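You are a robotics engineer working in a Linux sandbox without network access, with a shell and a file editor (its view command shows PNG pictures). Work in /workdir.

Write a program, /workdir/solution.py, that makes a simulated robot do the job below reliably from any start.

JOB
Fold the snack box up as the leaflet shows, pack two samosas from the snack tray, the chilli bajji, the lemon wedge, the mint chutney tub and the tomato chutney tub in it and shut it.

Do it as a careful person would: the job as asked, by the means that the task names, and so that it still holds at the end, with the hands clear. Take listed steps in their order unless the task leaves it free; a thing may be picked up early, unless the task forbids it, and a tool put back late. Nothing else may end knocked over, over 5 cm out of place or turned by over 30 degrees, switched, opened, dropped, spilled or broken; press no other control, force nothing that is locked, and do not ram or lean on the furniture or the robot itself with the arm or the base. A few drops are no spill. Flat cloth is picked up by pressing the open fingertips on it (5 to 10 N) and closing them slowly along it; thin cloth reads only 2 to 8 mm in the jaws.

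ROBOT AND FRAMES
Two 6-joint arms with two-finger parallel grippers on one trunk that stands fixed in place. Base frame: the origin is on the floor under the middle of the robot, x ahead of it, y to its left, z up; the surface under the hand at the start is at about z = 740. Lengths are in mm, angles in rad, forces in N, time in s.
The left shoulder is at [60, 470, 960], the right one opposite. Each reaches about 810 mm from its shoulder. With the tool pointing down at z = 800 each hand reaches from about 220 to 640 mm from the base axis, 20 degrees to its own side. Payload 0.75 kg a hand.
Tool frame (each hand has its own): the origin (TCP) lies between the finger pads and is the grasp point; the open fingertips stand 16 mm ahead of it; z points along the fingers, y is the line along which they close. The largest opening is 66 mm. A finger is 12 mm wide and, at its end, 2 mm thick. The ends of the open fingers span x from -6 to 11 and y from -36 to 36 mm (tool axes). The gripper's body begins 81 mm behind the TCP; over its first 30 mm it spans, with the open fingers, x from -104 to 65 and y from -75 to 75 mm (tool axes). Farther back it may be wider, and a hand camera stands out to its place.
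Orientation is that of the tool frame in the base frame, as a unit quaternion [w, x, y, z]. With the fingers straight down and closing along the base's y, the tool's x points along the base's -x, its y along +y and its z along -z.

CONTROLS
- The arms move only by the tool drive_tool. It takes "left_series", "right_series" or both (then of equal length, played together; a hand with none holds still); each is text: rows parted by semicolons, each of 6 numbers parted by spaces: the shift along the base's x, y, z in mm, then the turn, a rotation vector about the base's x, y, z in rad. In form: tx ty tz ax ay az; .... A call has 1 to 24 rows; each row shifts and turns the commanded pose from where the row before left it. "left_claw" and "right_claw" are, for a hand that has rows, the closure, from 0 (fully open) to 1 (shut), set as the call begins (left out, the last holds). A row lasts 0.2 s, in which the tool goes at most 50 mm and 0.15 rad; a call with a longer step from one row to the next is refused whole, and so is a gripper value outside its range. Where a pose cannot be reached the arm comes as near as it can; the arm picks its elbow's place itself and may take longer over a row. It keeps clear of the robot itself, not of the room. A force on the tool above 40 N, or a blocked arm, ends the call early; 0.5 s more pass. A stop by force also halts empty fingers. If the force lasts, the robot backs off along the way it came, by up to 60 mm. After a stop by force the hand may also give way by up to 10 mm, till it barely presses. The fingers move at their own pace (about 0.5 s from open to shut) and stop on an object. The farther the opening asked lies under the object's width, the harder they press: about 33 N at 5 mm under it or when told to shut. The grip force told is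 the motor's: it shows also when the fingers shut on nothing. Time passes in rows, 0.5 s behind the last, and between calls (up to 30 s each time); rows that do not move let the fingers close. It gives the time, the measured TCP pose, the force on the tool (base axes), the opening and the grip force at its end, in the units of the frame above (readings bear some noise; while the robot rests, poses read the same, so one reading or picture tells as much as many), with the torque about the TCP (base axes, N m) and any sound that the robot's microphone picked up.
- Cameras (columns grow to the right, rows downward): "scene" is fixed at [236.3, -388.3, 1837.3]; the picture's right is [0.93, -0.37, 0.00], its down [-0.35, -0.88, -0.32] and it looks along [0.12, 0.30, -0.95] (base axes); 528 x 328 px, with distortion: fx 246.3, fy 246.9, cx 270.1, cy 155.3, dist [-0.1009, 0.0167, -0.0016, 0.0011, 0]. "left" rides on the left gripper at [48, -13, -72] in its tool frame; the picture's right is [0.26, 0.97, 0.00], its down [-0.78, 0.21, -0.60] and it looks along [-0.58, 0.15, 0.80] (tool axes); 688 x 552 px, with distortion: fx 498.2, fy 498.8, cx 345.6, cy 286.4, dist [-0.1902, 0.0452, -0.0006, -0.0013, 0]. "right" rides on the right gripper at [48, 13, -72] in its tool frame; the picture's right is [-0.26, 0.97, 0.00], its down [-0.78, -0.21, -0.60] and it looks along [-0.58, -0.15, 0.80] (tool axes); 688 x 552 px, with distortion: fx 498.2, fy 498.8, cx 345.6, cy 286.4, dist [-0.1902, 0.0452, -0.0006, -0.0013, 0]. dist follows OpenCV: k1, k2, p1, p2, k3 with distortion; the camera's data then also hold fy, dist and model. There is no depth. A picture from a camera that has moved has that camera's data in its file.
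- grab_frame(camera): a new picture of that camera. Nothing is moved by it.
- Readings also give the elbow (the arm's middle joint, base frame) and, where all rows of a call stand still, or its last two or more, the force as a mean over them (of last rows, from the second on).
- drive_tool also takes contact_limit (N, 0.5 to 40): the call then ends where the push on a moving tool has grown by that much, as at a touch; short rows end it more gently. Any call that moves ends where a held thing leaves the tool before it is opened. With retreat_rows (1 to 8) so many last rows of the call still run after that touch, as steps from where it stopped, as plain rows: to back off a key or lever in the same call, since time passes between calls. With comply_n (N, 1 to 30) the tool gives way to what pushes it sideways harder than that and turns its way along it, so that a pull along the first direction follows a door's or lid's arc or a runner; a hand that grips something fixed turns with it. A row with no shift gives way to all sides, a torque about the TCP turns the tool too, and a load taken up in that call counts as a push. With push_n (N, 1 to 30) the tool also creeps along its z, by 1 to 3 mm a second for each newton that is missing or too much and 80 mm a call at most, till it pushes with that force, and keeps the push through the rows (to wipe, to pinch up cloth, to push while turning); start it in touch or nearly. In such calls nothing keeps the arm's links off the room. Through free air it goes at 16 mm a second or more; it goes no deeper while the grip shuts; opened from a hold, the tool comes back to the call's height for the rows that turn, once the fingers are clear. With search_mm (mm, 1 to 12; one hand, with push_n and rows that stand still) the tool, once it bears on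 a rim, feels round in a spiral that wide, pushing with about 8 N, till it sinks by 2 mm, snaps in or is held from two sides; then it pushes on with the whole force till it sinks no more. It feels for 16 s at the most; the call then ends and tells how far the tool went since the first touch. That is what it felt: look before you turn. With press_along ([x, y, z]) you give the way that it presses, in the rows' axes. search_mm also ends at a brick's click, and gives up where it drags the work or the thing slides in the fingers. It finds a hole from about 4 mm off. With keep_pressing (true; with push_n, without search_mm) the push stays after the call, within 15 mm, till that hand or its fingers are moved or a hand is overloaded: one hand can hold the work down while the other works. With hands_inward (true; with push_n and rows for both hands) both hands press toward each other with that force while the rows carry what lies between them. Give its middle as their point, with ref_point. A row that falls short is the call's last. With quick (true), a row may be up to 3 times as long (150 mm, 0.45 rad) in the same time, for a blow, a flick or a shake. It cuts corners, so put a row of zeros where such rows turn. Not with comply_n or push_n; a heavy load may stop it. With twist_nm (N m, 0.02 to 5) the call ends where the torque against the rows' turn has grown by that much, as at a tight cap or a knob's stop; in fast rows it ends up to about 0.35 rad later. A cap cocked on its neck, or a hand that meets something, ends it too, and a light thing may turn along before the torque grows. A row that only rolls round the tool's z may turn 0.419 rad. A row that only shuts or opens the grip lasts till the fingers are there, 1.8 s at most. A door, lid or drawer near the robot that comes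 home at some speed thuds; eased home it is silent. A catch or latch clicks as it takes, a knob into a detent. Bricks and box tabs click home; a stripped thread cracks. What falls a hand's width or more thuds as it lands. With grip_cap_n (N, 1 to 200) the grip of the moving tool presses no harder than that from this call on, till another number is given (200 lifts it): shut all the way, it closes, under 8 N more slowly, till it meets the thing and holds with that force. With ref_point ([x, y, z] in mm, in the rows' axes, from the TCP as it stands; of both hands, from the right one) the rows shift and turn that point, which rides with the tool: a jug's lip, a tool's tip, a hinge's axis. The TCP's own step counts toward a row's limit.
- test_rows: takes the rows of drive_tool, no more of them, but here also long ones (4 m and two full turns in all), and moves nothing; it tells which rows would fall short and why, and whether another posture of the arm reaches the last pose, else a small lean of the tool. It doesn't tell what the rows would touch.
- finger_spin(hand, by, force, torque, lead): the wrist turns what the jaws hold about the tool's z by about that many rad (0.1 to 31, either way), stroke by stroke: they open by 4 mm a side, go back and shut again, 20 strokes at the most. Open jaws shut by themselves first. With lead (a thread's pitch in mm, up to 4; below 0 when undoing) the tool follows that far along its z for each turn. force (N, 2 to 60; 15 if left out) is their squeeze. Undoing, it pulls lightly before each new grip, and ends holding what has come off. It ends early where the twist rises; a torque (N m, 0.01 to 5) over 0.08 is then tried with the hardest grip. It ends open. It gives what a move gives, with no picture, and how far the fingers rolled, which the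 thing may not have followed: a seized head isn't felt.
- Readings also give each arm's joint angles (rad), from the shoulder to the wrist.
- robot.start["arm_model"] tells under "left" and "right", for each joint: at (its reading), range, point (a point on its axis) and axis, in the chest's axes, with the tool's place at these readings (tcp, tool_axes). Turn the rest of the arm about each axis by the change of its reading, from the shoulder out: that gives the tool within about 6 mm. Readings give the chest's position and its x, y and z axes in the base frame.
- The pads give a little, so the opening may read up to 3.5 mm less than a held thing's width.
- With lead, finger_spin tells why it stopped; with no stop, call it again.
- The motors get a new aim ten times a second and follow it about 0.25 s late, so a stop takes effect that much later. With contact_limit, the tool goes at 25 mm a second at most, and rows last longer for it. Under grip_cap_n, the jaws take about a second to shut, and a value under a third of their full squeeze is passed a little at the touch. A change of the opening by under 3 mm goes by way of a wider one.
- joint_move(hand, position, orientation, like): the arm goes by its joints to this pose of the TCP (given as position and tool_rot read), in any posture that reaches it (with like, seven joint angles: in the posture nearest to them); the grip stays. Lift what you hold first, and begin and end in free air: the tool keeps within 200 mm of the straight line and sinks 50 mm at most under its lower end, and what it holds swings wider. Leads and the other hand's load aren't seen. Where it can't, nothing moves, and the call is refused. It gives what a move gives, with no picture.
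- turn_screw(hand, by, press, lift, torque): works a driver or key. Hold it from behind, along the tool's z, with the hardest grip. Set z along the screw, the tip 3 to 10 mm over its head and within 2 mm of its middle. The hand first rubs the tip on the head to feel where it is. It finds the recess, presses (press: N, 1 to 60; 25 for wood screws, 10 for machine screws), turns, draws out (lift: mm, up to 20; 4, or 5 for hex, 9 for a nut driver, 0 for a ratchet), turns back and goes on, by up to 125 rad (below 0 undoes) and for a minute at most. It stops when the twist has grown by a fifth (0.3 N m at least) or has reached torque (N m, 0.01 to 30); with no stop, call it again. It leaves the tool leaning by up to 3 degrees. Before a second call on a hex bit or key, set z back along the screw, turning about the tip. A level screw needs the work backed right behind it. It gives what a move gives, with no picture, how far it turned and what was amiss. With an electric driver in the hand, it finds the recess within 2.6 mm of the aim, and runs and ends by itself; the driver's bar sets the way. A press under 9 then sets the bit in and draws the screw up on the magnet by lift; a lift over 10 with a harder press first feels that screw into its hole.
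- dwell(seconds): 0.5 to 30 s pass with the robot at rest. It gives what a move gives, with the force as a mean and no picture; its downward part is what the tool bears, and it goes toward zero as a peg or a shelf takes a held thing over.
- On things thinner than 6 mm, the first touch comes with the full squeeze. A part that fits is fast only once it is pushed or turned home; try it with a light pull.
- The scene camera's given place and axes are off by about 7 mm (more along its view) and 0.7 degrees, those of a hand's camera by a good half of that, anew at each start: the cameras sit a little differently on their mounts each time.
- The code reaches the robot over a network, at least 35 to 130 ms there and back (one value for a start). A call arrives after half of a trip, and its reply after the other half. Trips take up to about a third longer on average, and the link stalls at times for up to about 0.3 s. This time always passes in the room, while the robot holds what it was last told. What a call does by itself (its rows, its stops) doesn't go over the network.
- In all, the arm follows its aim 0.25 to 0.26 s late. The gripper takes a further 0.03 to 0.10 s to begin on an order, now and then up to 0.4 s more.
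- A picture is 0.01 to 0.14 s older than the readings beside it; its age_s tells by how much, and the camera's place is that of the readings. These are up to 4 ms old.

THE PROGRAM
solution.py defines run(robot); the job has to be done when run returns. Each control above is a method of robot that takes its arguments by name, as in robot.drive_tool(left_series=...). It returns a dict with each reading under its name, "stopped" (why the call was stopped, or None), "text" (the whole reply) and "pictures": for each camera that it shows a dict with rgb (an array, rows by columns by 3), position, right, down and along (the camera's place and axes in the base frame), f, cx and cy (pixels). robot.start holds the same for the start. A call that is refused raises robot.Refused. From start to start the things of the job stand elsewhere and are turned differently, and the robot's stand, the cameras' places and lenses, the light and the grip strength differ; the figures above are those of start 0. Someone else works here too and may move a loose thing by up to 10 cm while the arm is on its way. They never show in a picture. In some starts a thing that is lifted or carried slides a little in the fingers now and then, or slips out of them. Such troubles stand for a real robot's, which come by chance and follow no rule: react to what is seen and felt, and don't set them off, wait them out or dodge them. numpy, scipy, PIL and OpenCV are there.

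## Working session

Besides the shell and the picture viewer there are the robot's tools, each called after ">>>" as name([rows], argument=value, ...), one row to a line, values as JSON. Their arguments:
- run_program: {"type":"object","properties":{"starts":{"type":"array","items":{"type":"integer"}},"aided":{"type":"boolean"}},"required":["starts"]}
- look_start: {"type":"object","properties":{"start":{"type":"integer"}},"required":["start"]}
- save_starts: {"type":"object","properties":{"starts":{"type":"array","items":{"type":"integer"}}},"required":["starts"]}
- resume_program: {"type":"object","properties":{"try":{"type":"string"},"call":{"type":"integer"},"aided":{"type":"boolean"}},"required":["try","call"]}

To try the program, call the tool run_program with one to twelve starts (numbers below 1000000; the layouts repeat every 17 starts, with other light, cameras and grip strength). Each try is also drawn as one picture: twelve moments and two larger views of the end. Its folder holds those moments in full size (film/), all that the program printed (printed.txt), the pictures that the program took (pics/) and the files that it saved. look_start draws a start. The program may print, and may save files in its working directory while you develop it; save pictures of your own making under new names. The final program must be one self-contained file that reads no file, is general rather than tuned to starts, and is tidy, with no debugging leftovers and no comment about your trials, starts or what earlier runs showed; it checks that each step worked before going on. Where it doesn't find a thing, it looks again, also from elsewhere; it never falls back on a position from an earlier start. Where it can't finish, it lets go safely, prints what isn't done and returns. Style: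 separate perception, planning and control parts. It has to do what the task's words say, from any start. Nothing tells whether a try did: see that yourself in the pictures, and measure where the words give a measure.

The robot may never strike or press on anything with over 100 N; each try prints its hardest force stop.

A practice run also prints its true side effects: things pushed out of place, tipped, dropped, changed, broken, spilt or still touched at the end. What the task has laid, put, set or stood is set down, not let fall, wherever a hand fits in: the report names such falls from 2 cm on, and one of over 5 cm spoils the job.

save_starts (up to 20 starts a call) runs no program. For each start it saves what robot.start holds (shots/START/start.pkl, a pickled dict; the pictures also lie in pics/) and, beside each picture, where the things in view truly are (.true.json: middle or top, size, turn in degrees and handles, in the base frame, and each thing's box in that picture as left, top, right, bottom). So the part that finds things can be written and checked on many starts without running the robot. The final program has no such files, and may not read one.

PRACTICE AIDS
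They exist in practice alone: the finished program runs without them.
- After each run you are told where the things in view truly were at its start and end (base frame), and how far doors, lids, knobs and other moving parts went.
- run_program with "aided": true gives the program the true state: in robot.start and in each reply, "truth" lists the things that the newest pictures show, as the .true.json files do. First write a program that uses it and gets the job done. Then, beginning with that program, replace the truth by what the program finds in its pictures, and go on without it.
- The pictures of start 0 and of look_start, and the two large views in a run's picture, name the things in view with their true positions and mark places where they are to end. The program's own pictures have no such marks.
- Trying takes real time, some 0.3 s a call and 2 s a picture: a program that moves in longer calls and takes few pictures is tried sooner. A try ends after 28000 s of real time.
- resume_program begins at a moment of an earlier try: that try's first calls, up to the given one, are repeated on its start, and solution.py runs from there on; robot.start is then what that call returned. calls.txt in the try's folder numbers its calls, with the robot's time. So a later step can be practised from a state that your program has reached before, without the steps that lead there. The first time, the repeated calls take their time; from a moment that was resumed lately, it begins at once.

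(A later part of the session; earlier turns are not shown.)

```bash
cd /workdir; cat src/c_control.py src/d_planning.py
```

```text
# ======================================================================================
# Control
# ======================================================================================

STIFFNESS = vec(76, 265, 227, 33, 60, 10.4)          # of the joints, N m per rad
SAG = rad([0, 0.168, 0.205, 0.8, 0.765, 0])         # per N m of the arm's weight
PLAY = rad([0.29, 0.093, 0.4, 0.1, 0.05, 0.2])      # how far a joint trails its aim by friction
PLAY_UNDER_LOAD = rad([0, 0.092, 0, 0, 0, 0])       # and how that grows, per N m
ROW_TIME, MOST_ROWS = 0.2, 24


def joint_loads(hand, q, push):
    """Torques on the joints from the arm's weight, and from exerting push at the fingertips."""
    T, points, axes = arm_chain(hand, q)
    top, elbow, wrist = points[1:4]
    masses = [(0.79, top + (elbow - top) * 0.62, 2), (0.32, elbow + (wrist - elbow) * 0.35, 3),
              (0.41, elbow + (wrist - elbow) * 0.83, 4), (0.715, wrist + T[:3, 2] * 99, 6)]
    weight = np.zeros(6)
    for mass, centre, joints in masses:
        weight[:joints] -= 9.81e-3 * mass * np.cross(axes, centre - points)[:joints, 2]
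    return weight, -(np.cross(apply(T, TIP) - points, push) * axes).sum(1) / 1000


def aim_for(hand, q, push, trend=0.0):
    """The pose that the motors must aim at for the joints to be at q with this push."""
    weight, load = joint_loads(hand, q, push)
    play = PLAY + PLAY_UNDER_LOAD * abs(weight + load)
    return forward(hand, q - SAG * weight - load / STIFFNESS + trend * play)


class Arm:
    """Leads one soft arm along true poses, making up for its joints' sag, friction and errors."""

    def __init__(self, rig, hand):
        self.rig, self.world, self.hand = rig, rig.world, hand
        self.read(rig.robot.start)
        self.start_afresh()

    def start_afresh(self):
        self.goal = self.q.copy()                   # where the joints should be
        self.aim = forward(self.hand, self.q)       # what the motors were last told
        self.push = np.zeros(3)                     # force that the fingertips should exert
        self.trend = np.zeros(6)                    # the way each joint last went
        self.trust = 0                              # how often the aim has been checked

    def take_up(self, q, push):
        """Give the motors a known aim; tells whether that went through without another stop."""
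        self.row(q, push)
        x, y, z, w = Rotation.from_matrix(self.aim[:3, :3]).as_quat()
        try:
            reply = self.rig.robot.joint_move(hand=self.hand, position=self.aim[:3, 3].tolist(),
                                              orientation=[w, x, y, z], like=np.insert(q, 2, 0).tolist())
        except self.rig.robot.Refused:
            self.start_afresh()
            return True
        self.rig.note(reply)
        return not reply["stopped"]

    def read(self, reply):
        hand = self.hand
        w, x, y, z = reply[hand + "_tool_rot"]
        angles = np.delete(np.array(reply[hand + "_joint angles"], float), 2)
        T = frame(Rotation.from_quat([x, y, z, w]).as_matrix(), reply[hand + "_position"])
        q = joints_for(hand, T)
        self.q = angles if q is None or abs(q - angles).max() > 0.2 else q
        self.opening = float(reply[hand + "_gripper_width"])
        self.squeeze = float(reply[hand + "_grip_force"])

    def pose(self):
        return self.world.tool(self.hand, self.q)

    def target(self):
        return self.world.tool(self.hand, self.goal)

    def tip(self):
        return apply(self.pose(), TIP)

    def lag(self):
        """How far the fingertips are from where they should be."""
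        return apply(self.target(), TIP) - self.tip()

    def exerted(self):
        """The force that the fingertips exert, reckoned from how far the joints trail."""
        J = np.array([joint_loads(self.hand, self.q, e)[1] / STIFFNESS for e in np.eye(3)]).T
        return self.push + np.linalg.lstsq(J, self.q - self.goal, rcond=None)[0]

    def through(self, stations, speed=200, push=None, claw=None):
        """A move through joint readings; push is a force, or one for each station."""
        pushes = np.broadcast_to(np.zeros(3) if push is None else push, (len(stations), 3))
        states, cost = [np.r_[self.goal, self.push]], [0.0]
        T = forward(self.hand, self.goal)
        for state in np.c_[np.array(stations), pushes]:
            first = states[-1]
            for u in np.linspace(0, 1, int(abs(state - first)[:6].max() / 0.03) + 2)[1:]:
                states.append(first + (state - first) * u)
                change = states[-1] - states[-2]
                before, T = T, forward(self.hand, states[-1][:6])
                shift, turn = step_between(before, T)
                cost.append(cost[-1] + 1e-6 + max(
                    np.linalg.norm(shift) / (speed * ROW_TIME),
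                    np.linalg.norm(turn) / min(0.12, 0.03 + speed * 0.0008),
                    abs(change[:6]).max() / 0.16, np.linalg.norm(change[6:]) / 3.0))
        return Move(self, np.array(states), np.array(cost), claw, speed > 45)

    def along(self, poses, speed=50, push=None, claw=None):
        """A move through true poses in straight lines."""
        stations, pushes = [], []
        wanted = np.broadcast_to(np.zeros(3) if push is None else push, (len(poses), 3))
        before, first = self.target(), self.push
        for T, last in zip(poses, wanted):
            shift, turn = step_between(before, T)
            count = int(max(np.linalg.norm(shift) / 12, np.linalg.norm(turn) / 0.08)) + 1
            for u in np.linspace(0, 1, count + 1)[1:]:
                stations.append(self.world.readings_for(self.hand, blend(before, T, u)))
                pushes.append(first + (last - first) * u)
            before, first = T, last
        if any(q is None for q in stations):
            raise Trouble("a pose is out of the %s arm's reach" % self.hand)
        return self.through(stations, speed, np.array(pushes), claw)

    def row(self, q, push):
        """The row that brings the joints to q with this push."""
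        weight, load = joint_loads(self.hand, q, push)
        before = joint_loads(self.hand, self.goal, self.push)[1]
        play = PLAY + PLAY_UNDER_LOAD * abs(weight + load)
        change = q - self.goal - (load - before) / STIFFNESS
        self.trend = np.clip(self.trend + change / (0.1 * play), -1, 1)
        aim = aim_for(self.hand, q, push, self.trend)
        row = np.concatenate(step_between(self.aim, aim))
        self.aim, self.goal, self.push = aim, q, push
        return " ".join("%.5f" % v for v in row)

    def follow(self, poses, speed=50, push=None, claw=None, **options):
        return self.rig.play(self.along(poses, speed, push, claw), **options)

    def grip(self, opening, **options):
        return self.rig.play(self.through([self.goal], push=self.push, claw=opening), **options)

    def learn(self):
        """In free air, whatever keeps the tool off its goal is an error in the aim on record."""
        gain = max(1 / (1 + self.trust), 0.4)
        shift, turn = step_between(forward(self.hand, self.goal), forward(self.hand, self.q))
        self.aim = frame(rot(gain * turn) @ self.aim[:3, :3], self.aim[:3, 3] + gain * shift)
        self.goal = self.goal + gain * (self.q - self.goal)
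        self.trust += 1

    def settle(self, T, within=1.0, tries=3):
        """Bring the tool to a pose in free air."""
        for _ in range(tries):
            self.learn()
            if np.linalg.norm(self.tip() - apply(T, TIP)) < within:
                break
            self.follow([T], 40)

    def look(self):
        picture = self.rig.robot.grab_frame(camera=self.hand)["pictures"][self.hand]
        q = joints_for(self.hand, given_camera_pose(picture) @ inverse(nominal_mount(self.hand)))
        return View(self.hand, picture, self.q if q is None else q, self.opening)


class Move:
    """Joint goals and pushes of one arm, with the number of rows that each may be reached in."""

    def __init__(self, arm, states, cost, claw, brisk):
        self.arm, self.states, self.cost, self.claw, self.brisk = arm, states, cost, claw, brisk

    def row(self, share):
        state = np.array([np.interp(share * self.cost[-1], self.cost, c) for c in self.states.T])
        return self.arm.row(state[:6], state[6:])

    def rest(self):
        """The states that are left of the move from where the arm stands."""
        return self.states[abs(self.states[:, :6] - self.arm.q).max(1).argmin():]


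class Rig:
    """Both arms."""

    def __init__(self, robot, world):
        self.robot, self.world = robot, world
        self.arms = {hand: Arm(self, hand) for hand in HANDS}
        self.clicks = 0                 # how many have been heard

    def note(self, reply):
        for arm in self.arms.values():
            arm.read(reply)
        self.clicks += sum(line.count("click") for line in reply["text"].split("\n") if "heard" in line)

    def wait(self, seconds):
        self.note(self.robot.dwell(seconds=seconds))

    def recover(self, pushes):
        """After a stop the motors of both arms aim at wherever these then were.  The arms that
        were moving stay where they are, with these pushes; the other one goes on as before."""
        wanted = [(arm, arm.goal, arm.push) for arm in self.arms.values() if arm not in pushes]
        wanted += [(arm, arm.q, push) for arm, push in pushes.items()]
        for _ in range(4):
            if all(arm.take_up(q, push) for arm, q, push in wanted):
                return
        for arm in self.arms.values():
            arm.start_afresh()

    def play(self, *moves, slips=3, **options):
        """Play moves together; brisk ones begin and end softly.

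        They go on after so many stops for something that slips out of the jaws.
        """
        count = int(np.ceil(max(move.cost[-1] for move in moves)))
        marks = np.arange(1.0, count + 1)
        if count > 1 and any(move.brisk for move in moves):
            marks = np.r_[0.35, marks[:-1], count - vec(0.45, 0.15, 0)]
        for move in moves:
            if move.claw is not None:
                options[move.arm.hand + "_claw"] = float(np.clip(1 - move.claw / OPEN, 0, 1))
        for chunk in np.array_split(marks / count, -(-len(marks) // MOST_ROWS)):
            series = {move.arm.hand + "_series": ";".join(move.row(share) for share in chunk)
                      for move in moves}
            reply = self.robot.drive_tool(**series, **options)
            self.note(reply)
            if reply["stopped"] or "short by" in reply["text"]:
                rests = {move: move.rest() for move in moves}
                goes_on = "left the tool" in reply["text"] and slips > 0
                self.recover({move.arm: rest[0, 6:] * goes_on for move, rest in rests.items()})
                if goes_on:
                    return self.play(*(move.arm.through(rest[:, :6], 45, rest[:, 6:], move.claw)
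                                       for move, rest in rests.items()), slips=slips - 1, **options)
                raise Trouble("an arm was held up (%s)" % (reply["stopped"] or "out of reach"))


# ======================================================================================
# Planning
# ======================================================================================

TAPER = rad(5.6)                # the fingers' inner faces recede from the tips by this angle


def _panel_cloud(outline):
    rim = [np.linspace(a, b, int(np.linalg.norm(b - a) / 7) + 2)[:-1]
           for a, b in zip(outline, np.roll(outline, -1, 0))]
    low, high = outline.min(0), outline.max(0)
    grid = np.mgrid[low[0] + 7:high[0]:14, low[1] + 7:high[1]:14].reshape(2, -1).T
    flat = np.vstack(rim + [grid[inside_polygon(grid, outline)]])
    return np.c_[flat, np.full(len(flat), CARD / 2)]


PANEL_CLOUDS = {name: _panel_cloud(panel.outline) for name, panel in PANELS.items()}


def box_cloud(frames):
    return np.vstack([apply(T, PANEL_CLOUDS[name]) for name, T in frames.items()])


def tray_cloud(T):
    rim = _panel_cloud(block((-0.5, 0.5), (-0.5, 0.5), [0])[[0, 1, 3, 2], :2] * TRAY[:2])[:, :2]
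    rim = rim[(abs(rim) > TRAY[:2] / 2 - 1).any(1)]
    return apply(T, np.c_[rim, np.full(len(rim), TRAY[2])])


def leaflet_cloud(T):
    x, y = np.meshgrid(np.linspace(0, LEAFLET[0], 15), np.linspace(-0.5, 0.5, 15) * LEAFLET[1])
    z = LEAFLET[2] * (1 - abs(2 * x / LEAFLET[0] - 1))
    return apply(T, np.stack([x, y, z], -1).reshape(-1, 3))


def hand_cloud(T, opening):
    jaw = [piece + [0, opening / 2, 0] for piece in (FINGER, CARRIAGE)]
    pieces = jaw + [piece * [1, -1, 1] for piece in jaw] + PALM
    return apply(T, np.vstack([(piece[:, None] + piece[None])[np.triu_indices(len(piece))] / 2
                               for piece in pieces]))


def hands_cloud(poses, opening):
    return np.vstack([hand_cloud(T, opening) for T in poses])


def leaning(heading, lean=0.0, roll=0.0):
    """Tool axes with the fingers leaning from straight down toward a heading."""
    return rot_z(heading) @ rot_y(np.pi - lean) @ rot_z(roll)


def placed(point, R, own=TIP):
    """The pose that puts a point of the tool at a point in the room."""
    return frame(R, point - R @ own)


def drawn_back(T, distance):
    return shifted(T, -distance * T[:3, 2])


def crease_frame(frames, name, along=0.0):
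    """A frame on a panel's crease: x along it, y out along the panel, z the way it folds."""
    panel = PANELS[name]
    return frames[name] @ frame(np.array([panel.axis, panel.out, EZ]).T,
                                panel.pivot + panel.axis * along)


def width_of(name, along):
    """How far a panel reaches from a point on its crease."""
    panel = PANELS[name]
    out = np.arange(0.1, 200, 0.2)
    line = panel.pivot + panel.axis * along + out[:, None] * panel.out
    return out[inside_polygon(line[:, :2], panel.outline)].max()


def kept_angle(deepest):
    """The angle that a crease springs back to after a fold this deep was held a while."""
    return max(0.0, min(deepest - rad(17), 0.63 * deepest - rad(5)))


def crease_moment(angle, kept):
    """The moment, in N mm, that a long crease takes on the way up from where it rests."""
    most = np.interp(angle, rad([17, 36, 60, 90]), [520, 380, 240, 170])
    return most * np.clip((angle - kept) / (rad(17) + 0.55 * kept), 0, 1)


class Bite:
    """A way to have a flap between the jaws.

    The leading finger's tip bears on the flap near its crease and the trailing finger on its
    free edge, so that turning the hand bends the crease without pushing the box away.
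    """

    def __init__(self, name, along, lead, slant, flip, gap=8.0, sway=np.eye(3)):
        self.name, self.along, self.lead, self.slant, self.flip = name, along, lead, slant, flip
        self.sway = sway                # a small lean of the hand that a pinch at the tips allows
        self.width, self.gap = width_of(name, along), gap
        self.opening = ((self.width - gap) * np.sin(lead - TAPER) + CARD * np.cos(lead))

    def crease(self, frames):
        return crease_frame(frames, self.name, self.along)

    def axes(self, lead, slant=None):
        across = vec(0, -np.sin(lead), np.cos(lead))
        return (rot(across * (self.slant if slant is None else slant))
                @ oriented(-vec(0, np.cos(lead), np.sin(lead)), across * self.flip))

    def trailing_tip(self, opening):
        return TIP - [0, self.flip * opening / 2, 0]

    def holding(self, frames, opening=None, clear=0.0):
        """The pose with the flap in the jaws; if they are wider, the trailing finger stays."""
        R = self.axes(self.lead)
        tip = vec(0, self.gap, CARD / 2) - self.flip * R[:, 1] * (self.opening + clear)
        return self.crease(frames) @ placed(tip, R, self.trailing_tip(opening or self.opening))

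    def pinching(self, frames):
        """The pose with the flap between the shut jaws."""
        crease = self.crease(frames)
        return placed(apply(crease, [0, self.gap, 0]), self.sway @ crease[:3, :3] @ self.axes(0.0))

    def pushing(self, frames, lead, overlap, clear=0.0):
        """The pose in which the open jaws' trailing finger bears on the flap from outside."""
        slope = max(0.0, lead - TAPER)
        R = self.axes(lead)
        tip = vec(0, self.width - overlap * np.cos(slope), -CARD / 2 - overlap * np.sin(slope))
        return self.crease(frames) @ placed(tip - self.flip * R[:, 1] * clear, R,
                                            self.trailing_tip(OPEN))


def closest(cloud, points):
    return cKDTree(cloud).query(points)[0].min(initial=np.inf)


def best(choices, room, enough, what):
    """Of (cost, choice) pairs, the choice that has most room, up to enough, for its cost."""
    top, chosen = 0.0, None
    for cost, choice in sorted(choices, key=lambda pair: pair[0]):
        if enough / (1 + cost) <= top:
            break
        score = min(room(choice), enough) / (1 + cost)
        if score > top:
            top, chosen = score, choice
            note = score * (1 + cost), cost  # trace
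    if chosen is None:
        raise Trouble("found no way to " + what)
    trace("best", what, "room %.0f cost %.2f" % note)
    return chosen


class Planner:
    """Judges poses and finds ways between them."""

    def __init__(self, rig):
        self.rig, self.world = rig, rig.world
        self.leaflet = self.tray = None
        self.things = []                            # the food and the tubs

    def fixtures(self, but=()):
        """Points on all that stands on the table besides the box."""
        clouds = [thing.cloud() for thing in self.things if thing not in but]
        clouds += [] if self.leaflet is None else [leaflet_cloud(self.leaflet)]
        clouds += [] if self.tray is None else [tray_cloud(self.tray)]
        return np.vstack([NOTHING] + clouds)

    def standing_card(self, above=10.0):
        card = box_cloud(self.world.frames())
        return card[card[:, 2] > TABLE_Z + above]

    def other_arm(self, hand):
        arm = self.rig.arms[OTHER[hand]]
        _, joints, _ = arm_chain(arm.hand, arm.goal)
        forearm = np.linspace(joints[2], joints[3], 8)[:, None] + 35 * np.vstack([np.eye(3), -np.eye(3)])
        return np.vstack([hand_cloud(arm.target(), arm.opening), forearm.reshape(-1, 3)])

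    def everything(self, hand, but=()):
        return np.vstack([box_cloud(self.world.frames()), self.fixtures(but), self.other_arm(hand)])

    def box_way(self, *values):
        """A vector given in the box's axes."""
        return self.world.box()[:3, :3] @ values

    def room(self, hand, poses, opening, avoid=NOTHING, touch=NOTHING):
        """The least room, in mm, along these poses: to the joints' limits and to things.

        The whole hand has to keep off the points in avoid, all but the fingers off those in touch.
        """
        least, before = 60.0, None
        for T in poses:
            q = self.world.readings_for(hand, T)
            if q is None or (before is not None and abs(q - before).max() > 1.6):
                return -100.0
            before = q
            least = min(least, 120 * np.minimum(q - Q_LOW, Q_HIGH - q).min(),
                        2 * body_clearance(forward(hand, q), opening),
                        apply(T, np.vstack(PALM))[:, 2].min() - TABLE_Z)
            if least < -10:
                break
            least = min(least, *hand_distances(T, opening, avoid), 2 * hand_distances(T, opening, touch)[1])
        return least

    # ---- ways through free air -------------------------------------------------------

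    def _raised(self, hand, T, height):
        inward = unit((shoulder(hand) - T[:3, 3]) * [1, 1, 0])
        for share in (0, 0.4, 0.8, 1.3):
            q = self.world.readings_for(hand, shifted(T, height * (EZ + share * inward)))
            if q is not None and (q > Q_LOW).all() and (q < Q_HIGH).all():
                return q
        return None

    def _exits(self, hand, T):
        """Ways out from a pose, back along the fingers and up: their lengths and stations."""
        yield 0, []
        for back, height in ((0, 50), (0, 110), (70, 0), (0, 180), (70, 130), (0, 260)):
            stations = [self._raised(hand, drawn_back(T, back), h) for h in sorted({0, height})
                        if h or back]
            if all(q is not None for q in stations):
                yield back + height, stations

    def route(self, arm, T, opening):
        """Joint stations that take the hand to a pose through free air."""
        hand, points = arm.hand, self.everything(arm.hand)
        end = self.world.readings_for(hand, T)
        if end is None:
            raise Trouble("a pose is out of the %s arm's reach" % hand)

        def clearance(q):
            pose = self.world.tool(hand, q)
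            return min(min(*hand_distances(pose, w, points),
                           apply(pose, hand_corners(w))[:, 2].min() - TABLE_Z,
                           3 * body_clearance(forward(hand, q), w)) for w in {arm.opening, opening})

        def spare(stations, to_beat):
            path = np.vstack([np.linspace(a, b, int(abs(b - a).max() / 0.06) + 2)[1:]
                              for a, b in zip([arm.goal] + stations, stations)])
            off = [abs(path - q).max(1) * 60 + gap - 2 for q, gap in ends]
            least = np.inf
            for q, a, b in zip(path, *off):
                least = min(least, clearance(q) - min(20, a, b))
                if least < to_beat:
                    break
            return least

        ends = [(q, clearance(q)) for q in (arm.goal, end)]
        top = (-np.inf, None)
        for (_, out), (_, back) in sorted(product(self._exits(hand, arm.target()), self._exits(hand, T)),
                                          key=lambda pair: pair[0][0] + pair[1][0]):
            stations = out + back[::-1] + [end]
            top = max(top, (spare(stations, top[0]), stations), key=lambda pair: pair[0])
            if top[0] >= 0:
                break
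        if top[0] < -14:
            raise Trouble("found no free way for the %s hand" % hand)
        return top[1]

    # ---- looking and holding ---------------------------------------------------------

    def view(self, hand, point, bearing, height):
        """A pose, fingers about down, from which the camera sees a point toward a bearing."""
        mount, points = self.world.mount(hand), self.everything(hand)

        def choices():
            for turn, lean, higher in product(rad([0, 15, -15, 30, -30, 50, -50]),
                                              rad([0, 15, -15, 30]), (0, 60)):
                R = leaning(bearing + turn + SIDE[hand] * 0.26, lean)
                sight = R @ mount[:3, :3] @ unit([0, -0.15, 1])
                eye = point + sight * (height + higher) / sight[2]
                yield abs(turn) + abs(lean) + higher / 100, placed(eye, R, mount[:3, 3])

        return best(choices(), lambda T: self.room(hand, [T], OPEN, points) - 10, 15, "look at the work")

    def press(self, hand, spots, avoid=NOTHING, move=np.eye(4), height=CARD):
        """A pose with the shut fingers on one of some spots of the card, which may then move."""
        avoid = np.vstack([avoid, self.fixtures(), self.standing_card(height + 7), self.other_arm(hand)])

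        def choices():
            for rank, spot in enumerate(spots):
                point = apply(self.world.box(), np.r_[spot, height + 1])
                for turn, lean, roll in product(rad([0, 25, -25, 45, -45]), rad([15, 23, 31, 39]),
                                                rad(range(-135, 181, 45))):
                    yield (0.13 * rank + 0.45 * lean + 0.045 * abs(roll) + 0.02 * abs(turn),
                           placed(point, leaning(bearing_of(hand, point) + turn, lean, roll)))

        return best(choices(), lambda T: self.room(hand, [T, move @ T], 0, avoid) - 4, 20,
                    "hold the box down")

    def wall_pinch(self, hand, places, depth, avoid=NOTHING, move=np.eye(4)):
        """Poses that pinch the near wall at one of some places: as it stands, and held upright."""
        sign, frames = self.near(), self.world.frames()
        stances = frames, self.world.frames(**{side_wall(sign): rad(92)})
        card, fixed = box_cloud(frames), np.vstack([self.fixtures(), self.other_arm(hand)])
        walls = box_cloud({name: T for name, T in frames.items() if name not in ("floor", side_wall(sign))})
        walls = walls[walls[:, 2] > TABLE_Z + 12]

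        def choices():
            for (rank, x), slant, flip in product(enumerate(places), rad(range(-40, 41, 10)), (1, -1)):
                bite = Bite(side_wall(sign), x * sign, 0.0, slant, flip, depth)
                yield 0.12 * rank + 0.4 * slant ** 2, [bite.pinching(frames) for frames in stances]

        def room(poses):
            first, held = poses
            way_in = [drawn_back(first, 45), first]
            return min(self.room(hand, way_in, 20, fixed, card),
                       2.5 * min(min(hand_distances(T, 20, walls)) for T in way_in),
                       self.room(hand, [held, drawn_back(held, 45), move @ held], 10, np.vstack([fixed, avoid])))

        return best(choices(), room, 26, "take hold of the box")

    def near(self):
        """The sign of the box's side that faces the robot."""
        return 1 if self.world.box()[1, 0] > 0 else -1
```

>>> resume_program(try="060_start2", call=297, aided=true)

```text
start 2: the program ran to its end; ended at 1384 s after 293 calls; force stops 0; side effects: none; picture: runs/065_start2/film.png
truly, at the start (base frame, mm): snack box middle [424.0, -28.0, 741.0], turned 170.0 degrees; samosa middle [589.0, 349.0, 762.0], turned -73.0 degrees; snack box inside top [423.0, -29.0, 743.0], turned 170.0 degrees; samosa middle [558.0, 410.0, 762.0], turned -133.0 degrees; chilli bajji middle [684.0, 313.0, 756.0], turned -43.0 degrees; lemon wedge middle [648.0, 268.0, 755.0], turned -33.0 degrees; mint chutney tub middle [380.0, -489.0, 755.0], turned -46.0 degrees; tomato chutney tub middle [504.0, -466.0, 755.0], turned -18.0 degrees; snack box right back ear middle [284.0, -125.0, 741.0], turned to 0.0 degrees (shut 90.0, open 0.0); snack box back wall middle [403.0, -147.0, 741.0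], turned to -0.0 degrees (shut 90.0, open 0.0); snack box right side middle [305.0, -7.0, 741.0], turned to 0.0 degrees (shut 90.0, open 0.0); snack box right lid wing middle [273.0, -244.0, 741.0], turned to 0.0 degrees (shut 90.0, open 0.0); snack box lid middle [383.0, -260.0, 741.0], turned to 0.0 degrees (shut 90.0, open 0.0); snack box left back ear middle [521.0, -167.0, 741.0], turned to 0.0 degrees (shut 90.0, open 0.0); snack box left side middle [542.0, -49.0, 741.0], turned to 0.0 degrees (shut 90.0, open 0.0); snack box right front ear middle [326.0, 114.0, 741.0], turned to -0.0 degrees (shut 90.0, open 0.0)
truly, at the end (base frame, mm): snack box wall top middle [398.0, 111.0, 789.0], turned to 91.1 degrees (shut 90.0, open 0.0); snack box front wall middle [398.0, 114.0, 766.0], turned to 89.4 degrees (shut 90.0, open 0.0); snack box inner wall middle [399.0, 107.0, 766.0], turned to 88.0 degrees (shut 90.0, open 0.0); snack box lid flap middle [399.0, 103.0, 764.0], turned to 85.2 degrees (shut 90.0, open 0.0); snack tray middle [614.0, 336.0, 746.0], turned -132.0 degrees; snack box back wall middle [420.0, -79.0, 766.0], turned to 87.5 degrees (shut 90.0, open 0.0)
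truly, parts that move: snack box right back ear turns from 90 (shut) to 0 (open) degrees: 0 at the start, 0 to 90 on the way, 89.5 at the end; snack box back wall turns from 90 (shut) to 0 (open) degrees: -0 at the start, -0 to 90.5 on the way, 87.5 at the end; snack box right side turns from 90 (shut) to 0 (open) degrees: 0 at the start, 0 to 91.6 on the way, 91.6 at the end; snack box right lid wing turns from 90 (shut) to 0 (open) degrees: 0 at the start, 0 to 155.2 on the way, 91.7 at the end; snack box lid turns from 90 (shut) to 0 (open) degrees: 0 at the start, -3.7 to 94.4 on the way, 94.4 at the end; snack box left back ear turns from 90 (shut) to 0 (open) degrees: 0 at the start, 0 to 90 on the way, 89.5 at the end; snack box left side turns from 90 (shut) to 0 (open) degrees: 0 at the start, 0 to 91.5 on the way, 90.9 at the end; snack box right front ear turns from 90 (shut) to 0 (open) degrees: -0 at the start, -0 to 89.6 on the way, 89.6 at the end
```

```bash
cd /workdir; grep -e STEP -e TROUBLE -e GAVE -e CRASH -e END runs/065_start2/dbg.txt; cat dev/lg.sh; cat src/g_job.py
```

```text
[297] ==== STEP 10 fold the lid's wings and flap in wall 0 cpu 0
[375] ==== STEP 11 pack a samosa wall 427 cpu 6
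[394] ==== STEP 12 pack a samosa wall 479 cpu 7
[413] ==== STEP 13 pack a chilli bajji wall 527 cpu 8
[433] ==== STEP 14 pack a lemon wedge wall 592 cpu 9
[451] ==== STEP 15 pack a mint chutney tub wall 640 cpu 10
[469] ==== STEP 16 pack a tomato chutney tub wall 690 cpu 11
[486] ==== STEP 17 shut the lid wall 735 cpu 13
[535] TROUBLE the lid stands at only 30 degrees
[590] ==== END wall 1487 cpu 23
#!/bin/bash
# lg.sh run_start fromCall toCall [width]
awk -v a=$2 -v b=$3 '{n=substr($1,2)+0} n>=a && n<=b' /workdir/runs/$1*/dbg.txt | grep -v -e "stops so far" -e "best look" -e " things " -e "best hold" | cut -c1-${4:-170}


# ======================================================================================
# The job
# ======================================================================================

# Hand poses for calibration, from the blank's floor: ahead, aside, height; heading, lean, roll.
CALIBRATION = [(-90, 170, 960, 20, 0, 0), (-40, 130, 850, 50, 20, 40), (-20, 130, 835, 60, 35, -50),
               (-110, 200, 850, -10, 10, -30)]
# Places on the table that are looked over, one after another, for a thing that is missing.
LOOKOUTS = [vec(x, side * y, TABLE_Z) for x, y in
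            [(460, 430), (640, 380), (320, 440), (520, 580), (700, 520), (540, 200), (300, 220), (420, 30)]
            for side in (1, -1)]
TRIES = 4
GRIP_ON_FOOD = 8.0              # N
DOUBLED = 12.3                  # the jaws read less than this on the finished front wall


def trace(*words):
    pass


def in_degrees(**angles):
    return {name: rad(angle) for name, angle in angles.items()}


class Worker:
    """Getting about, looking and holding: what all steps of the job are made of."""

    def __init__(self, robot):
        self.robot = robot
        self.world = World(robot.start["pictures"]["scene"])
        self.rig = Rig(robot, self.world)
        self.arms = self.rig.arms
        self.left, self.right = self.arms["left"], self.arms["right"]
        self.plan = PackPlanner(self.rig)
        self.states = [{}]              # how the creases being worked on may stand after a mishap
        self.lost_at = []               # where to look first for a thing that has gone missing

    # ---- getting about ---------------------------------------------------------------

    def travel(self, arm, T, opening=None):
        stations = self.plan.route(arm, T, arm.opening if opening is None else opening)
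        self.rig.play(arm.through(stations, claw=opening))
        arm.learn()

    def park(self, *arms):
        for arm in arms:
            T = frame(leaning(0.0), (320, -400 * SIDE[arm.hand], 1000))
            if np.linalg.norm(arm.target()[:3, 3] - T[:3, 3]) > 30:
                self.travel(arm, T)

    def let_go(self, arm, opening=None, distance=40):
        """Ease off, open the jaws if asked, and draw back along the fingers."""
        T = arm.target()
        arm.follow([T])
        if opening is not None:
            arm.grip(opening)
        arm.follow([drawn_back(T, distance)], 90)
        self.world.jostle()

    # ---- looking at the box ----------------------------------------------------------

    def overlook(self):
        return View("scene", self.robot.grab_frame(camera="scene")["pictures"]["scene"])

    def look(self, arm, states=({},)):
        view = arm.look()
        sighting = self.world.see_box(view, states)
        trace("look", view, sighting)
        return sighting

    def inspect(self, arm, point, states=({},), height=240):
        """Look at a point of the box from the hand's own side."""
        point = apply(self.world.box(), point)
        self.travel(arm, self.plan.view(arm.hand, point, SIDE[arm.hand] * np.pi / 2, height), OPEN)
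        if self.look(arm, states).fails():
            raise Trouble("the box does not look as expected")

    def find_box_again(self):
        """Find the box anew, wherever it has gone, and see how its creases stand."""
        world, scene = self.world, self.overlook()
        _, place = find_box(world, scene, yaw_of(world.box()) + rad(np.arange(-45, 46, 3)))
        shift, turn = step_between(world.box(), place)
        if np.linalg.norm(shift) > 16 or abs(turn[2]) > rad(5):
            world.put_box(place, [8, 8, 0.04])
        world.loosen("box", [4, 4, 0.02])
        for arm, x in ((self.left, 40), (self.right, -110)):
            self.inspect(arm, vec(x * self.plan.near(), 0, 10), self.states, 300)
            self.park(arm)
        self.states = [{}]

    # ---- looking for things ----------------------------------------------------------

    def hand_for(self, point):
        return self.left if point[1] > self.world.box()[1, 3] - 60 else self.right

    def note_things(self, view, whole=0.75):
        """Bring the list of things up to date from a picture; gives those that it shows."""
        plan, to_camera = self.plan, inverse(self.world.camera(view))
        found = [thing for thing in find_things(self.world, view)
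                 if thing.whole >= whole and plan.on_free_table(thing.place())]
        old = [thing for thing in plan.things if all(thing.distance(new) > 28 for new in found)]
        old.sort(key=lambda thing: bool(view.lens.shows(apply(to_camera, thing.cloud())).all())
                 and not plan.in_box(thing))
        plan.things = [thing for name, number in NUMBER.items()
                       for thing in [t for t in found + old if t.name == name][:number]]
        trace("things", view, found)
        return found

    def look_over(self, point, height=320):
        arm = self.hand_for(point)
        self.park(self.arms[OTHER[arm.hand]])
        self.travel(arm, self.plan.view(arm.hand, point, bearing_of(arm.hand, point), height), OPEN)
        view = arm.look()
        self.note_things(view)
        return view

    def look_for_missing(self, first=()):
        for point in [*first, *LOOKOUTS]:
            if len(self.plan.things) == sum(NUMBER.values()):
                return
            with suppress(Trouble):
                self.look_over(point)
        if len(self.plan.things) < sum(NUMBER.values()):
            raise Trouble("not all the things to pack can be seen")

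    # ---- holding and moving the box --------------------------------------------------

    def press_on(self, arm, T, force):
        self.travel(arm, shifted(T, 25 * EZ), 0)
        arm.follow([T, T], 60, push=[np.zeros(3), force])
        trace("hold", arm)

    def hold(self, arm, spots, avoid, force=-20 * EZ, height=CARD):
        """Press shut fingers on one of some spots of the card, off the other hand's way."""
        self.press_on(arm, self.plan.press(arm.hand, spots, avoid, height=height), force)

    def expect_card(self, arm, what):
        trace("pinch", arm)
        if not 0.8 < arm.opening < 4.5:
            raise Trouble("the %s is not between the jaws" % what)

    def take_wall(self, arm, T):
        self.travel(arm, drawn_back(T, 45), 26)
        arm.follow([T], 70)
        arm.grip(0)
        self.expect_card(arm, "side wall")

    def box_moved(self, place):
        self.world.put_box(place, [6, 6, 0.04])
        for arm, x in ((self.left, 40), (self.right, -110)):
            self.inspect(arm, vec(x * self.plan.near(), 0, 10), height=280)
            self.park(arm)

    def drag_blank(self, place):
        """Slide the flat blank to a place under two fingertips."""
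        move = place @ inverse(self.world.box())
        ends = [[(50, 0), (30, 0)], [(-250, 0), (-210, 0)]][::self.plan.near()]
        starts = {}
        for arm, spots in zip((self.left, self.right), ends):
            starts[arm] = self.plan.press(arm.hand, spots, move=move)
            self.press_on(arm, starts[arm], -6 * EZ)
        self.rig.play(*(arm.along([T, move @ T], 45, -6 * EZ + 2.5 * unit(step_between(T, move @ T)[0]))
                        for arm, T in starts.items()))
        for arm in starts:
            trace("dragged", arm)
            self.let_go(arm)
        self.park(self.right)
        self.box_moved(place)

    def slide_box(self, place):
        """Take the box to a place by its near wall."""
        move = place @ inverse(self.world.box())
        first, T = self.plan.wall_pinch("right", (-60, -40, -20, 0), 22, move=move)
        self.take_wall(self.right, first)
        self.right.follow([shifted(T, 4 * EZ), shifted(move @ T, 4 * EZ), move @ T], 45)
        self.let_go(self.right, 26, 45)
        self.park(self.right)
        self.box_moved(place)

    def make_room(self, choose, bring):
        """Get the box to a place that suits the next step, after taking the tubs out of its way."""
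        for _ in range(3):
            place, needed = choose()
            staying = np.allclose(place, self.world.box())
            for name in (MINT, TOMATO):
                tub = next(thing for thing in self.plan.things if thing.name == name)
                if closest(needed[:, :2], tub.cloud()[:, :2]) < (3 if staying else 8):
                    self.move_thing(tub, list(self.plan.places_aside(tub, needed)))
                    self.park(self.left, self.right)
            if staying:
                return
            trace("bring", place[:2, 3], np.degrees(yaw_of(place)))
            bring(place)

    # ---- moving things ---------------------------------------------------------------

    def home_in(self, arm, thing, places):
        """Look at a thing from close above until the grasp is sure; gives it and where it leads."""
        grasp, foot = self.plan.choose_grasp(arm.hand, thing, places)
        for _ in range(4):
            self.travel(arm, grasp.eyeing(), OPEN)
            alike = [t for t in self.note_things(arm.look(), 0.55) if t.name == thing.name
                     and t.distance(thing) < 130 and not self.plan.in_box(t)]
            if not alike:
                self.plan.things = [t for t in self.plan.things if t is not thing]
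                self.lost_at = [thing.place()]
                raise Trouble("the %s is not where it was" % thing.name)
            thing = min(alike, key=thing.distance)
            grasp, foot = self.plan.choose_grasp(arm.hand, thing, places, grasp.pose)
            shift, turn = step_between(arm.target(), grasp.eyeing())
            if np.linalg.norm(shift) < 20 and np.linalg.norm(turn) < 0.3:
                break
        return grasp, foot

    def set_down(self, arm, T, opening):
        arm.follow([shifted(T, 12 * EZ)], 80, slips=0)
        arm.follow([T], 25, -1.5 * EZ, slips=0)
        trace("down", arm)
        arm.grip(opening, grip_cap_n=200)
        self.let_go(arm, distance=60)

    def move_thing(self, thing, places):
        """Pick a thing up and set it down at one of some places."""
        arm = self.hand_for(thing.place())
        self.park(self.arms[OTHER[arm.hand]])
        grasp, foot = self.home_in(arm, thing, places)
        thing, move = grasp.thing, grasp.move_to(foot)
        path = self.plan.carry_path(arm.hand, grasp, foot)
        above = drawn_back(grasp.pose, 42)
        self.travel(arm, above, grasp.opening)
        arm.settle(above)
        arm.follow([drawn_back(grasp.pose, 8)], 50)
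        arm.follow([grasp.pose], 25, -2.0 * EZ * (thing.kind.low == 0))
        arm.grip(0, grip_cap_n=GRIP_ON_FOOD)
        held, sunk = arm.opening, (arm.pose() - grasp.pose)[2, 3] * EZ
        trace("gripped", arm)
        if abs(held - thing.kind.width) > 11:
            arm.grip(grasp.opening, grip_cap_n=200)
            raise Trouble("the %s is not between the jaws" % thing.name)
        self.plan.things.remove(thing)
        try:
            arm.follow([grasp.pose, shifted(grasp.pose, 15 * EZ)], 40, slips=0)
            arm.follow(path, 130, slips=0)
            trace("carried", arm)
            if arm.opening < 0.6 * held:
                raise Trouble("the %s slipped out" % thing.name)
            self.set_down(arm, shifted(move @ grasp.pose, sunk), min(OPEN, held + 12))
        except Trouble:
            self.lost_at = [arm.tip() * [1, 1, 0] + TABLE_Z * EZ, thing.place()]
            if arm.opening > 0.6 * held and arm.squeeze > 2:
                arm.follow([shifted(arm.target(), 30 * EZ), path[0]], 60)
                self.set_down(arm, grasp.pose, grasp.opening)
            arm.grip(grasp.opening, grip_cap_n=200)
            raise
        self.plan.things.append(Thing(thing.name, move @ thing.pose))
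        self.look_over(foot[:3, 3], 240) if foot[2, 3] < TABLE_Z + 1 else self.look_in(arm)

    def look_in(self, arm):
        middle = self.world.box()[:3, 3]
        self.travel(arm, self.plan.view(arm.hand, middle, bearing_of(arm.hand, middle), 260), OPEN)
        view = arm.look()
        self.world.see_box(view)
        self.note_things(view)

    # ---- ways of folding -------------------------------------------------------------

    def push_over(self, arm, bite, start, kept):
        """Push a side wall far over, let the crease set, and come away."""
        self.states = [{bite.name: angle} for angle in rad([15, 40, 62, 85])]
        poses, forces = self.plan.push_stroke(bite, start, SIDE_PUSH, kept)
        arm.follow(poses[:1], 60, forces[0], OPEN)
        arm.follow(poses, 30, forces)
        trace("pushed", arm)
        self.rig.wait(12)
        poses, forces = self.plan.push_stroke(bite, SIDE_PUSH, rad(55), rad(70))
        arm.follow(poses, 40, np.array(forces) * np.linspace(1, 0, len(forces))[:, None])
        arm.follow([shifted(arm.target(), 60 * EZ)], 80)
        self.world.assume(bite.name, rad(85), rad(6))

    def twist(self, arm, bite, deepest, seconds):
        """Pinch a small flap and turn it well past where it is to stay."""
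        name, kept = bite.name, kept_angle(deepest)
        poses = self.plan.twist_stroke(bite, self.world.angle(name), deepest)
        self.states = [{name: angle} for angle in (0, kept / 2, kept)]
        self.travel(arm, drawn_back(poses[0], 35), 28)
        arm.follow(poses[:1], 70)
        arm.grip(0)
        self.expect_card(arm, name.strip("+-"))
        arm.follow(poses, 120)
        self.expect_card(arm, name.strip("+-"))
        self.rig.wait(seconds)
        arm.follow(self.plan.twist_stroke(bite, deepest, kept), 120)
        self.let_go(arm, 24, 35)
        self.world.assume(name, kept, rad(5))
        self.states = [{}]

    def squeeze(self, arm, name):
        """Press a wing nearly flat on the lid, so that it stays turned in a little more than upright."""
        plan = self.plan
        flip = plan.either_way_round(arm.hand, partial(plan.squeeze_stroke, name), "squeeze a wing")
        before, beside, astride, wedged, over, level = plan.squeeze_stroke(name, flip)
        self.travel(arm, before, 56)
        arm.follow([beside, astride], 50)
        arm.follow([wedged], 50, claw=36)
        arm.follow([over], 40, 2.5 * unit(step_between(wedged, over)[0]))
        trace("over", arm, "snap")
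        arm.grip(13)
< truncated lines 323-473 >
        self.inspect(arm, vec(0, 40 * s, 10), self.states)
        self.park(arm)

    def sides(self):
        plan = self.plan
        for name in ("side+", "side-"):
            angle = self.world.angle(name)
            if self.stands(name, 75):
                continue
            hand, bite = plan.choose_push(name, SIDE_PUSH)
            arm, holder = self.arms[hand], self.arms[OTHER[hand]]
            away = -np.sign(bite.along * PANELS[name].axis[0])
            way = plan.push_stroke(bite, angle, SIDE_PUSH, angle)[0][::3]
            self.hold(holder, [(away * 30, 0), (away * 45, 0), (away * 65, 0)], hands_cloud(way, OPEN))
            self.inspect(arm, PANELS[name].pivot * [1, 0.7, 1])
            angle = self.world.angle(name)
            outside = plan.push_stroke(bite, angle, SIDE_PUSH, angle, 7)[0][0]
            self.travel(arm, shifted(outside, 35 * EZ), OPEN)
            arm.follow([outside], 50)
            self.push_over(arm, bite, angle, angle)
            self.let_go(holder)
            self.park(holder)
            self.inspect(arm, PANELS[name].pivot * [1, 0.5, 1], self.states)
            self.park(arm)
            self.require(name, 75)

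    # ---- ears ------------------------------------------------------------------------

    def ears(self, end, arm, holder, spots, height):
        names, deepest = [end + " ear+", end + " ear-"], TWIST
        point = PANELS[end].pivot * 1.1 + 20 * EZ
        for name in names:
            if not self.stands(name, 68):
                bite = self.plan.choose_twist(arm.hand, name, deepest)
                way = hands_cloud(self.plan.twist_stroke(bite, 0, deepest), 24)
                self.hold(holder, spots, way, -16 * EZ, height)
                self.inspect(arm, point)
                self.twist(arm, bite, deepest, 7)
                self.let_go(holder)
                self.park(holder, arm)
        self.inspect(arm, point)
        self.park(arm)
        for name in names:
            self.require(name, 68)

    def front_ears(self):
        self.make_room(self.plan.front_ears_place, self.slide_box)
        self.ears("front", self.left, self.right, [(-40, 0), (-65, 0), (-60, 45), (-60, -45)], CARD)

    def back_ears(self):
        self.make_room(self.plan.back_place, self.slide_box)
        self.ears("back", self.right, self.left, [(91, 0), (91, 40), (91, -40)], WALL + CARD)

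    # ---- the double front wall -------------------------------------------------------

    def front_wall(self):
        plan, arm, helper = self.plan, self.left, self.right
        if self.stands("top", 30):
            return
        self.make_room(plan.front_wall_place, self.slide_box)
        bite = plan.choose_edge("left", "inner", ROLL)
        way = plan.edge_stroke(bite, ROLL)[0]
        self.inspect(arm, vec(130, 0, 0))
        self.park(arm)
        self.states = [in_degrees(front=a, top=b, inner=1) for a, b in ((0, 0), (20, 0), (52, 10), (52, 48))]
        pinches = plan.wall_pinch("right", (-40, -55, -68), 20, hands_cloud(way[::2], OPEN))
        self.get_under(arm, bite, ROLL, helper, pinches, 24, plan.box_way(3, 0, -22))
        self.lift_by_edge(arm, bite, ROLL, UNROLL, 5)
        arm.follow([shifted(arm.target(), 40 * EZ)], 80)
        self.let_go(helper, 26, 45)
        self.park(helper)
        self.inspect(arm, vec(110, 0, 20), self.states)
        self.park(arm)
        self.require("top", 30)

    def hold_for_front(self, rows):
        """Hold the floor down; gives the way round in which the left hand works on the front."""
        plan = self.plan
        flip = plan.either_way_round("left", lambda f: [plan.astride(f, *row[:4]) for row in rows],
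                                     "reach the front wall")
        way = [plan.astride(flip, *row[:4]) for row in rows] + [plan.on_front_wall(f, 50) for f in (1, -1)]
        self.hold(self.right, [(-60, 0), (-75, 0)], hands_cloud(way, 52), -22 * EZ)
        self.inspect(self.left, vec(90, 0, 20), height=200)
        return flip

    def pinch_and_ease(self, arm):
        """Pinch the double wall, which brings the tabs over their slots, and ease off to let them drop."""
        for _ in range(3):
            for opening in (20, 15, 11, 7, 3, 0):
                arm.follow([arm.pose()], push=-5 * EZ * (opening < 15))
                arm.grip(opening, grip_cap_n=200)
                trace("doubled", arm)
                if arm.opening < DOUBLED and opening < 11:
                    break
            if arm.opening < 6:
                raise Trouble("the inner wall is not between the jaws")
            clicks, pose = self.rig.clicks, arm.pose()
            for opening, cap in ((0, 20), (0, 13), (0, 8), (0, 4), (arm.opening - 1, 200), (arm.opening + 2.2, 200)):
                arm.follow([pose], 30, -12 * EZ, opening, grip_cap_n=cap)
                self.rig.wait(1.5)
                trace("eased", arm)
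                if self.rig.clicks > clicks:
                    break
            arm.follow([pose], 30, -3 * EZ, 17, grip_cap_n=200)
            if self.rig.clicks > clicks:
                break
        arm.follow([arm.target()], claw=30)
        arm.follow([shifted(arm.target(), 75 * EZ)], 80)

    def inner_wall(self):
        plan, arm = self.plan, self.left
        self.states = [in_degrees(front=a, top=b, inner=c) for a, b, c in
                       ((51, 56, 8), (53, 55, 35), (53, 55, 60), (90, 78, 101))]
        if self.stands("front", 80):
            return
        rows = CATCH if self.stands("inner", 30) else TURN_DOWN
        flip = self.hold_for_front(rows)
        first = plan.astride(flip, *rows[0][:4])
        self.travel(arm, shifted(first, 32 * EZ), rows[0][2])
        arm.settle(shifted(first, 16 * EZ))
        for x, z, opening, tilt, along, down in rows:
            arm.follow([plan.astride(flip, x, z, opening, tilt)], 40, plan.box_way(along, 0, down), opening)
            trace("turn", arm, "snap")
            if arm.lag()[2] < -14:
                raise Trouble("the jaws have not got astride the front wall")
        self.pinch_and_ease(arm)
        self.inspect(arm, vec(90, 0, 20), self.states, 200)
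        self.require("front", 80)
        self.let_go(self.right)
        self.park(self.right, arm)

    def tabs(self):
        plan, arm = self.plan, self.left
        across = plan.either_way_round("left", lambda f: [plan.on_front_wall(f, 50)], "press on the front wall")
        for _ in range(3):
            self.inner_wall()
            self.travel(arm, plan.on_front_wall(across, 68), 0)
            arm.settle(plan.on_front_wall(across, 68))
            arm.follow([plan.on_front_wall(across, 51)] * 2, 30, [-3 * EZ, -27 * EZ])
            self.rig.wait(6)
            trace("latch", arm, "snap")
            self.let_go(arm)
            if self.rig.clicks >= 2:
                break
            flip = self.hold_for_front(TURN_DOWN)
            self.travel(arm, plan.astride(flip, 77, 70, 32), 32)
            arm.follow([plan.astride(flip, 77, 15, 32)], 60)
            self.pinch_and_ease(arm)
            self.inspect(arm, vec(90, 0, 20), self.states, 200)
            self.let_go(self.right)
            self.park(self.right)
        self.park(arm)
        if self.rig.clicks < 2:
            raise Trouble("the tabs have not clicked home")
        self.world.locked = {"front", "top", "inner", "side+", "side-", "front ear+", "front ear-"}
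        for name in self.world.locked:
            self.world.assume(name, rad(90), rad(1))

    # ---- the back and the lid --------------------------------------------------------

    def back_wall(self):
        plan, arm, helper = self.plan, self.right, self.left
        if self.stands("back", 25):
            return
        self.inspect(arm, vec(-290, 0, 0))
        self.park(arm)
        bite = plan.choose_edge("right", "flap", RAISE)
        avoid = np.vstack([hands_cloud(plan.edge_stroke(bite, RAISE)[0], OPEN), plan.lid_cloud(93, 13)])
        pinches = plan.wall_pinch("left", (-25, -40, -10), 20, avoid)
        self.states = [in_degrees(back=a, lid=1) for a in (0, 20, 39)]
        self.get_under(arm, bite, RAISE, helper, pinches, 35, -15 * EZ)
        self.lift_by_edge(arm, bite, RAISE, LOWER, 7)
        arm.follow([shifted(arm.target(), plan.box_way(-25, 0, 45))], 80)
        self.let_go(helper, 26, 45)
        self.park(helper)
        self.inspect(arm, vec(-200, 0, 70), self.states, 260)
        self.park(arm)
        self.require("back", 25)

    def inspect_lid(self, arm):
        """Look at the open lid, which comes to rest higher or lower after each touch."""
        states = [dict(state, **in_degrees(back=back, lid=lid)) for state in self.states
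                  for back, lid in ((38, 3), (32, 1), (26, -1))]
        self.inspect(arm, vec(-225, 0, 95), states, 230)
        self.states = [{}]

    def wings_and_flap(self):
        plan, arm, helper = self.plan, self.right, self.left
        self.hold(helper, [(-20, 0), (0, 0)], plan.lid_cloud(60, 10), -26 * EZ)
        self.inspect_lid(arm)
        for name in ("wing+", "wing-"):
            if not self.stands(name, 60):
                self.twist(arm, plan.choose_twist("right", name, WING_TWIST), WING_TWIST, 3)
                self.inspect_lid(arm)
            if not self.stands(name, 93):
                self.squeeze(arm, name)
                self.inspect_lid(arm)
            self.require(name, 90)
        if not self.stands("flap", 35):
            self.twist(arm, plan.choose_twist("right", "flap", rad(98)), rad(98), 2)
        self.let_go(helper, distance=60)
        self.park(helper)
        self.inspect(arm, vec(-220, 0, 90), height=260)
        self.park(arm)
        self.require("flap", 35)

    def pack(self, index):
        name, *slot = SLOTS_IN_BOX[index]
        due = [row[0] for row in SLOTS_IN_BOX[:index + 1]].count(name)
        self.look_for_missing(self.lost_at)
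        loose = [t for t in self.plan.things if t.name == name and not self.plan.in_box(t)]
        if NUMBER[name] - len(loose) < due:
            self.move_thing(min(loose, key=lambda t: t.place()[0]), list(self.plan.slots(*slot)))

    def swing_lid(self, flip):
        """Bring the lid over until its flap hangs before the front wall, and keep it there."""
        plan, arm, helper = self.plan, self.right, self.left
        poses, forces = plan.swing_stroke(flip, SWING)
        avoid = np.vstack([hands_cloud(poses, OPEN)] + [plan.lid_cloud(91, lid) for lid in (20, 30, 42)])
        pinch = plan.wall_pinch("left", (40, 35, 45, 30), 30, avoid)[0]
        self.take_wall(helper, pinch)
        helper.follow([pinch], push=-14 * EZ)
        self.travel(arm, plan.behind_lid(flip, *SWING[0][:4], 25), OPEN)
        arm.follow(poses, 70, forces)
        trace("swung", arm, "snap")
        self.let_go(helper, 22, 60)
        poses, forces = plan.swing_stroke(flip, SWING_ON)
        arm.follow(poses, 70, forces)
        arm.follow([plan.nested(flip, 66, 40)], 20, -4 * EZ, NEST)
        trace("nested", arm, "snap")
        self.world.assume("back", rad(90), rad(2))
        self.world.assume("lid", rad(66), rad(3))
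        self.world.loosen("box", [3, 3, 0.015])
        self.inspect(helper, vec(70, 0, 70), [{}, in_degrees(lid=42)], 220)
        self.require("lid", 55)

    def tuck_flap(self, flip, way):
        """Bend the flap in behind the front wall while the lid comes down on it."""
        plan, arm, helper = self.plan, self.right, self.left
        nested = arm.target()
        self.travel(helper, plan.before_flap(way, *TUCK[0][:2], 25), 0)
        trace("tuck", helper, "snap")
        for lid, flap, force in TUCK:
            self.rig.play(helper.along([plan.before_flap(way, lid, flap)], 40, plan.box_way(-force, 0, -0.3 * force)),
                          arm.along([nested], push=plan.box_way(force, 0, -2)))
            trace("tuck", helper, "snap")
        arm.follow([plan.nested(flip, 82, 32)], push=plan.box_way(5, 0, -4))
        self.rig.play(helper.along([drawn_back(helper.target(), 40)], 40), arm.along([arm.target()], push=-4 * EZ))
        helper.follow([plan.on_lid(way, 100, 100), plan.on_lid(way, 70, 85)], 80)

    def shut(self):
        plan, world, arm, helper = self.plan, self.world, self.right, self.left
        self.park(arm, helper)
        self.inspect(helper, vec(-40, 0, 30), height=280)
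        self.park(helper)
        flap = world.angle("flap")
        ajar = [dict(in_degrees(back=a, lid=b), flap=flap) for a, b in ((36, 3), (45, 20), (52, 35), (55, 50))]
        self.states = ajar + [in_degrees(back=89, lid=a, flap=b) for a, b in ((80, 90), (91, 87))]
        flip = plan.either_way_round("right", lambda f: plan.swing_stroke(f, SWING + SWING_ON)[0], "swing the lid")
        way = plan.either_way_round("left", lambda f: [plan.before_flap(f, *row[:2]) for row in TUCK], "tuck the flap in")
        if self.stands("lid", 72):
            self.travel(helper, plan.on_lid(way, 70, 120), 0)
        else:
            self.swing_lid(flip)
            self.tuck_flap(flip, way)
        helper.follow([plan.on_lid(way, 70, 52)], 40, -4 * EZ)
        self.rig.wait(15)
        trace("pressed", helper, "snap")
        self.let_go(arm)
        self.let_go(helper)
        for name in ("back", "lid", "flap", "wing+", "wing-"):
            world.assume(name, rad(90), rad(2))
        self.park(arm)
        self.inspect(helper, vec(40, 0, 45), self.states)
        self.park(helper)
        self.require("lid", 85)

    # ---- mishaps ---------------------------------------------------------------------

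    def stand_clear(self):
        """Ease off, let go of the card and take both hands away."""
        for arm in self.arms.values():
            with suppress(Trouble, self.robot.Refused):
                if arm.target()[2, 3] < TABLE_Z + 230:
                    self.let_go(arm, min(OPEN, arm.opening + 20) if arm.opening > 0.6 else None, 55)
        for arm in self.arms.values():
            with suppress(Trouble, self.robot.Refused):
                self.park(arm)

    def attempt(self, step):
        """Do a step, looking again after each mishap; gives what went wrong if it stays undone."""
        trouble = None
        for _ in range(TRIES):
            try:
                if trouble is not None and step != self.calibrate:
                    self.find_box_again()
                step()
                self.states = [{}]
                return None
            except (Trouble, self.robot.Refused) as error:
                trouble = error
                trace("TROUBLE", str(error))
                self.stand_clear()
        return trouble


def run(robot):
    job = Job(robot)
    steps = job.steps()
    for index, (_, step) in enumerate(steps):
        trouble = job.attempt(step)
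        if trouble is not None:
            print("Not done: %s. Stopped because %s." % ("; ".join(w for w, _ in steps[index:]), trouble))
            return
    job.stand_clear()
    print("The box is folded, packed and shut.")
```

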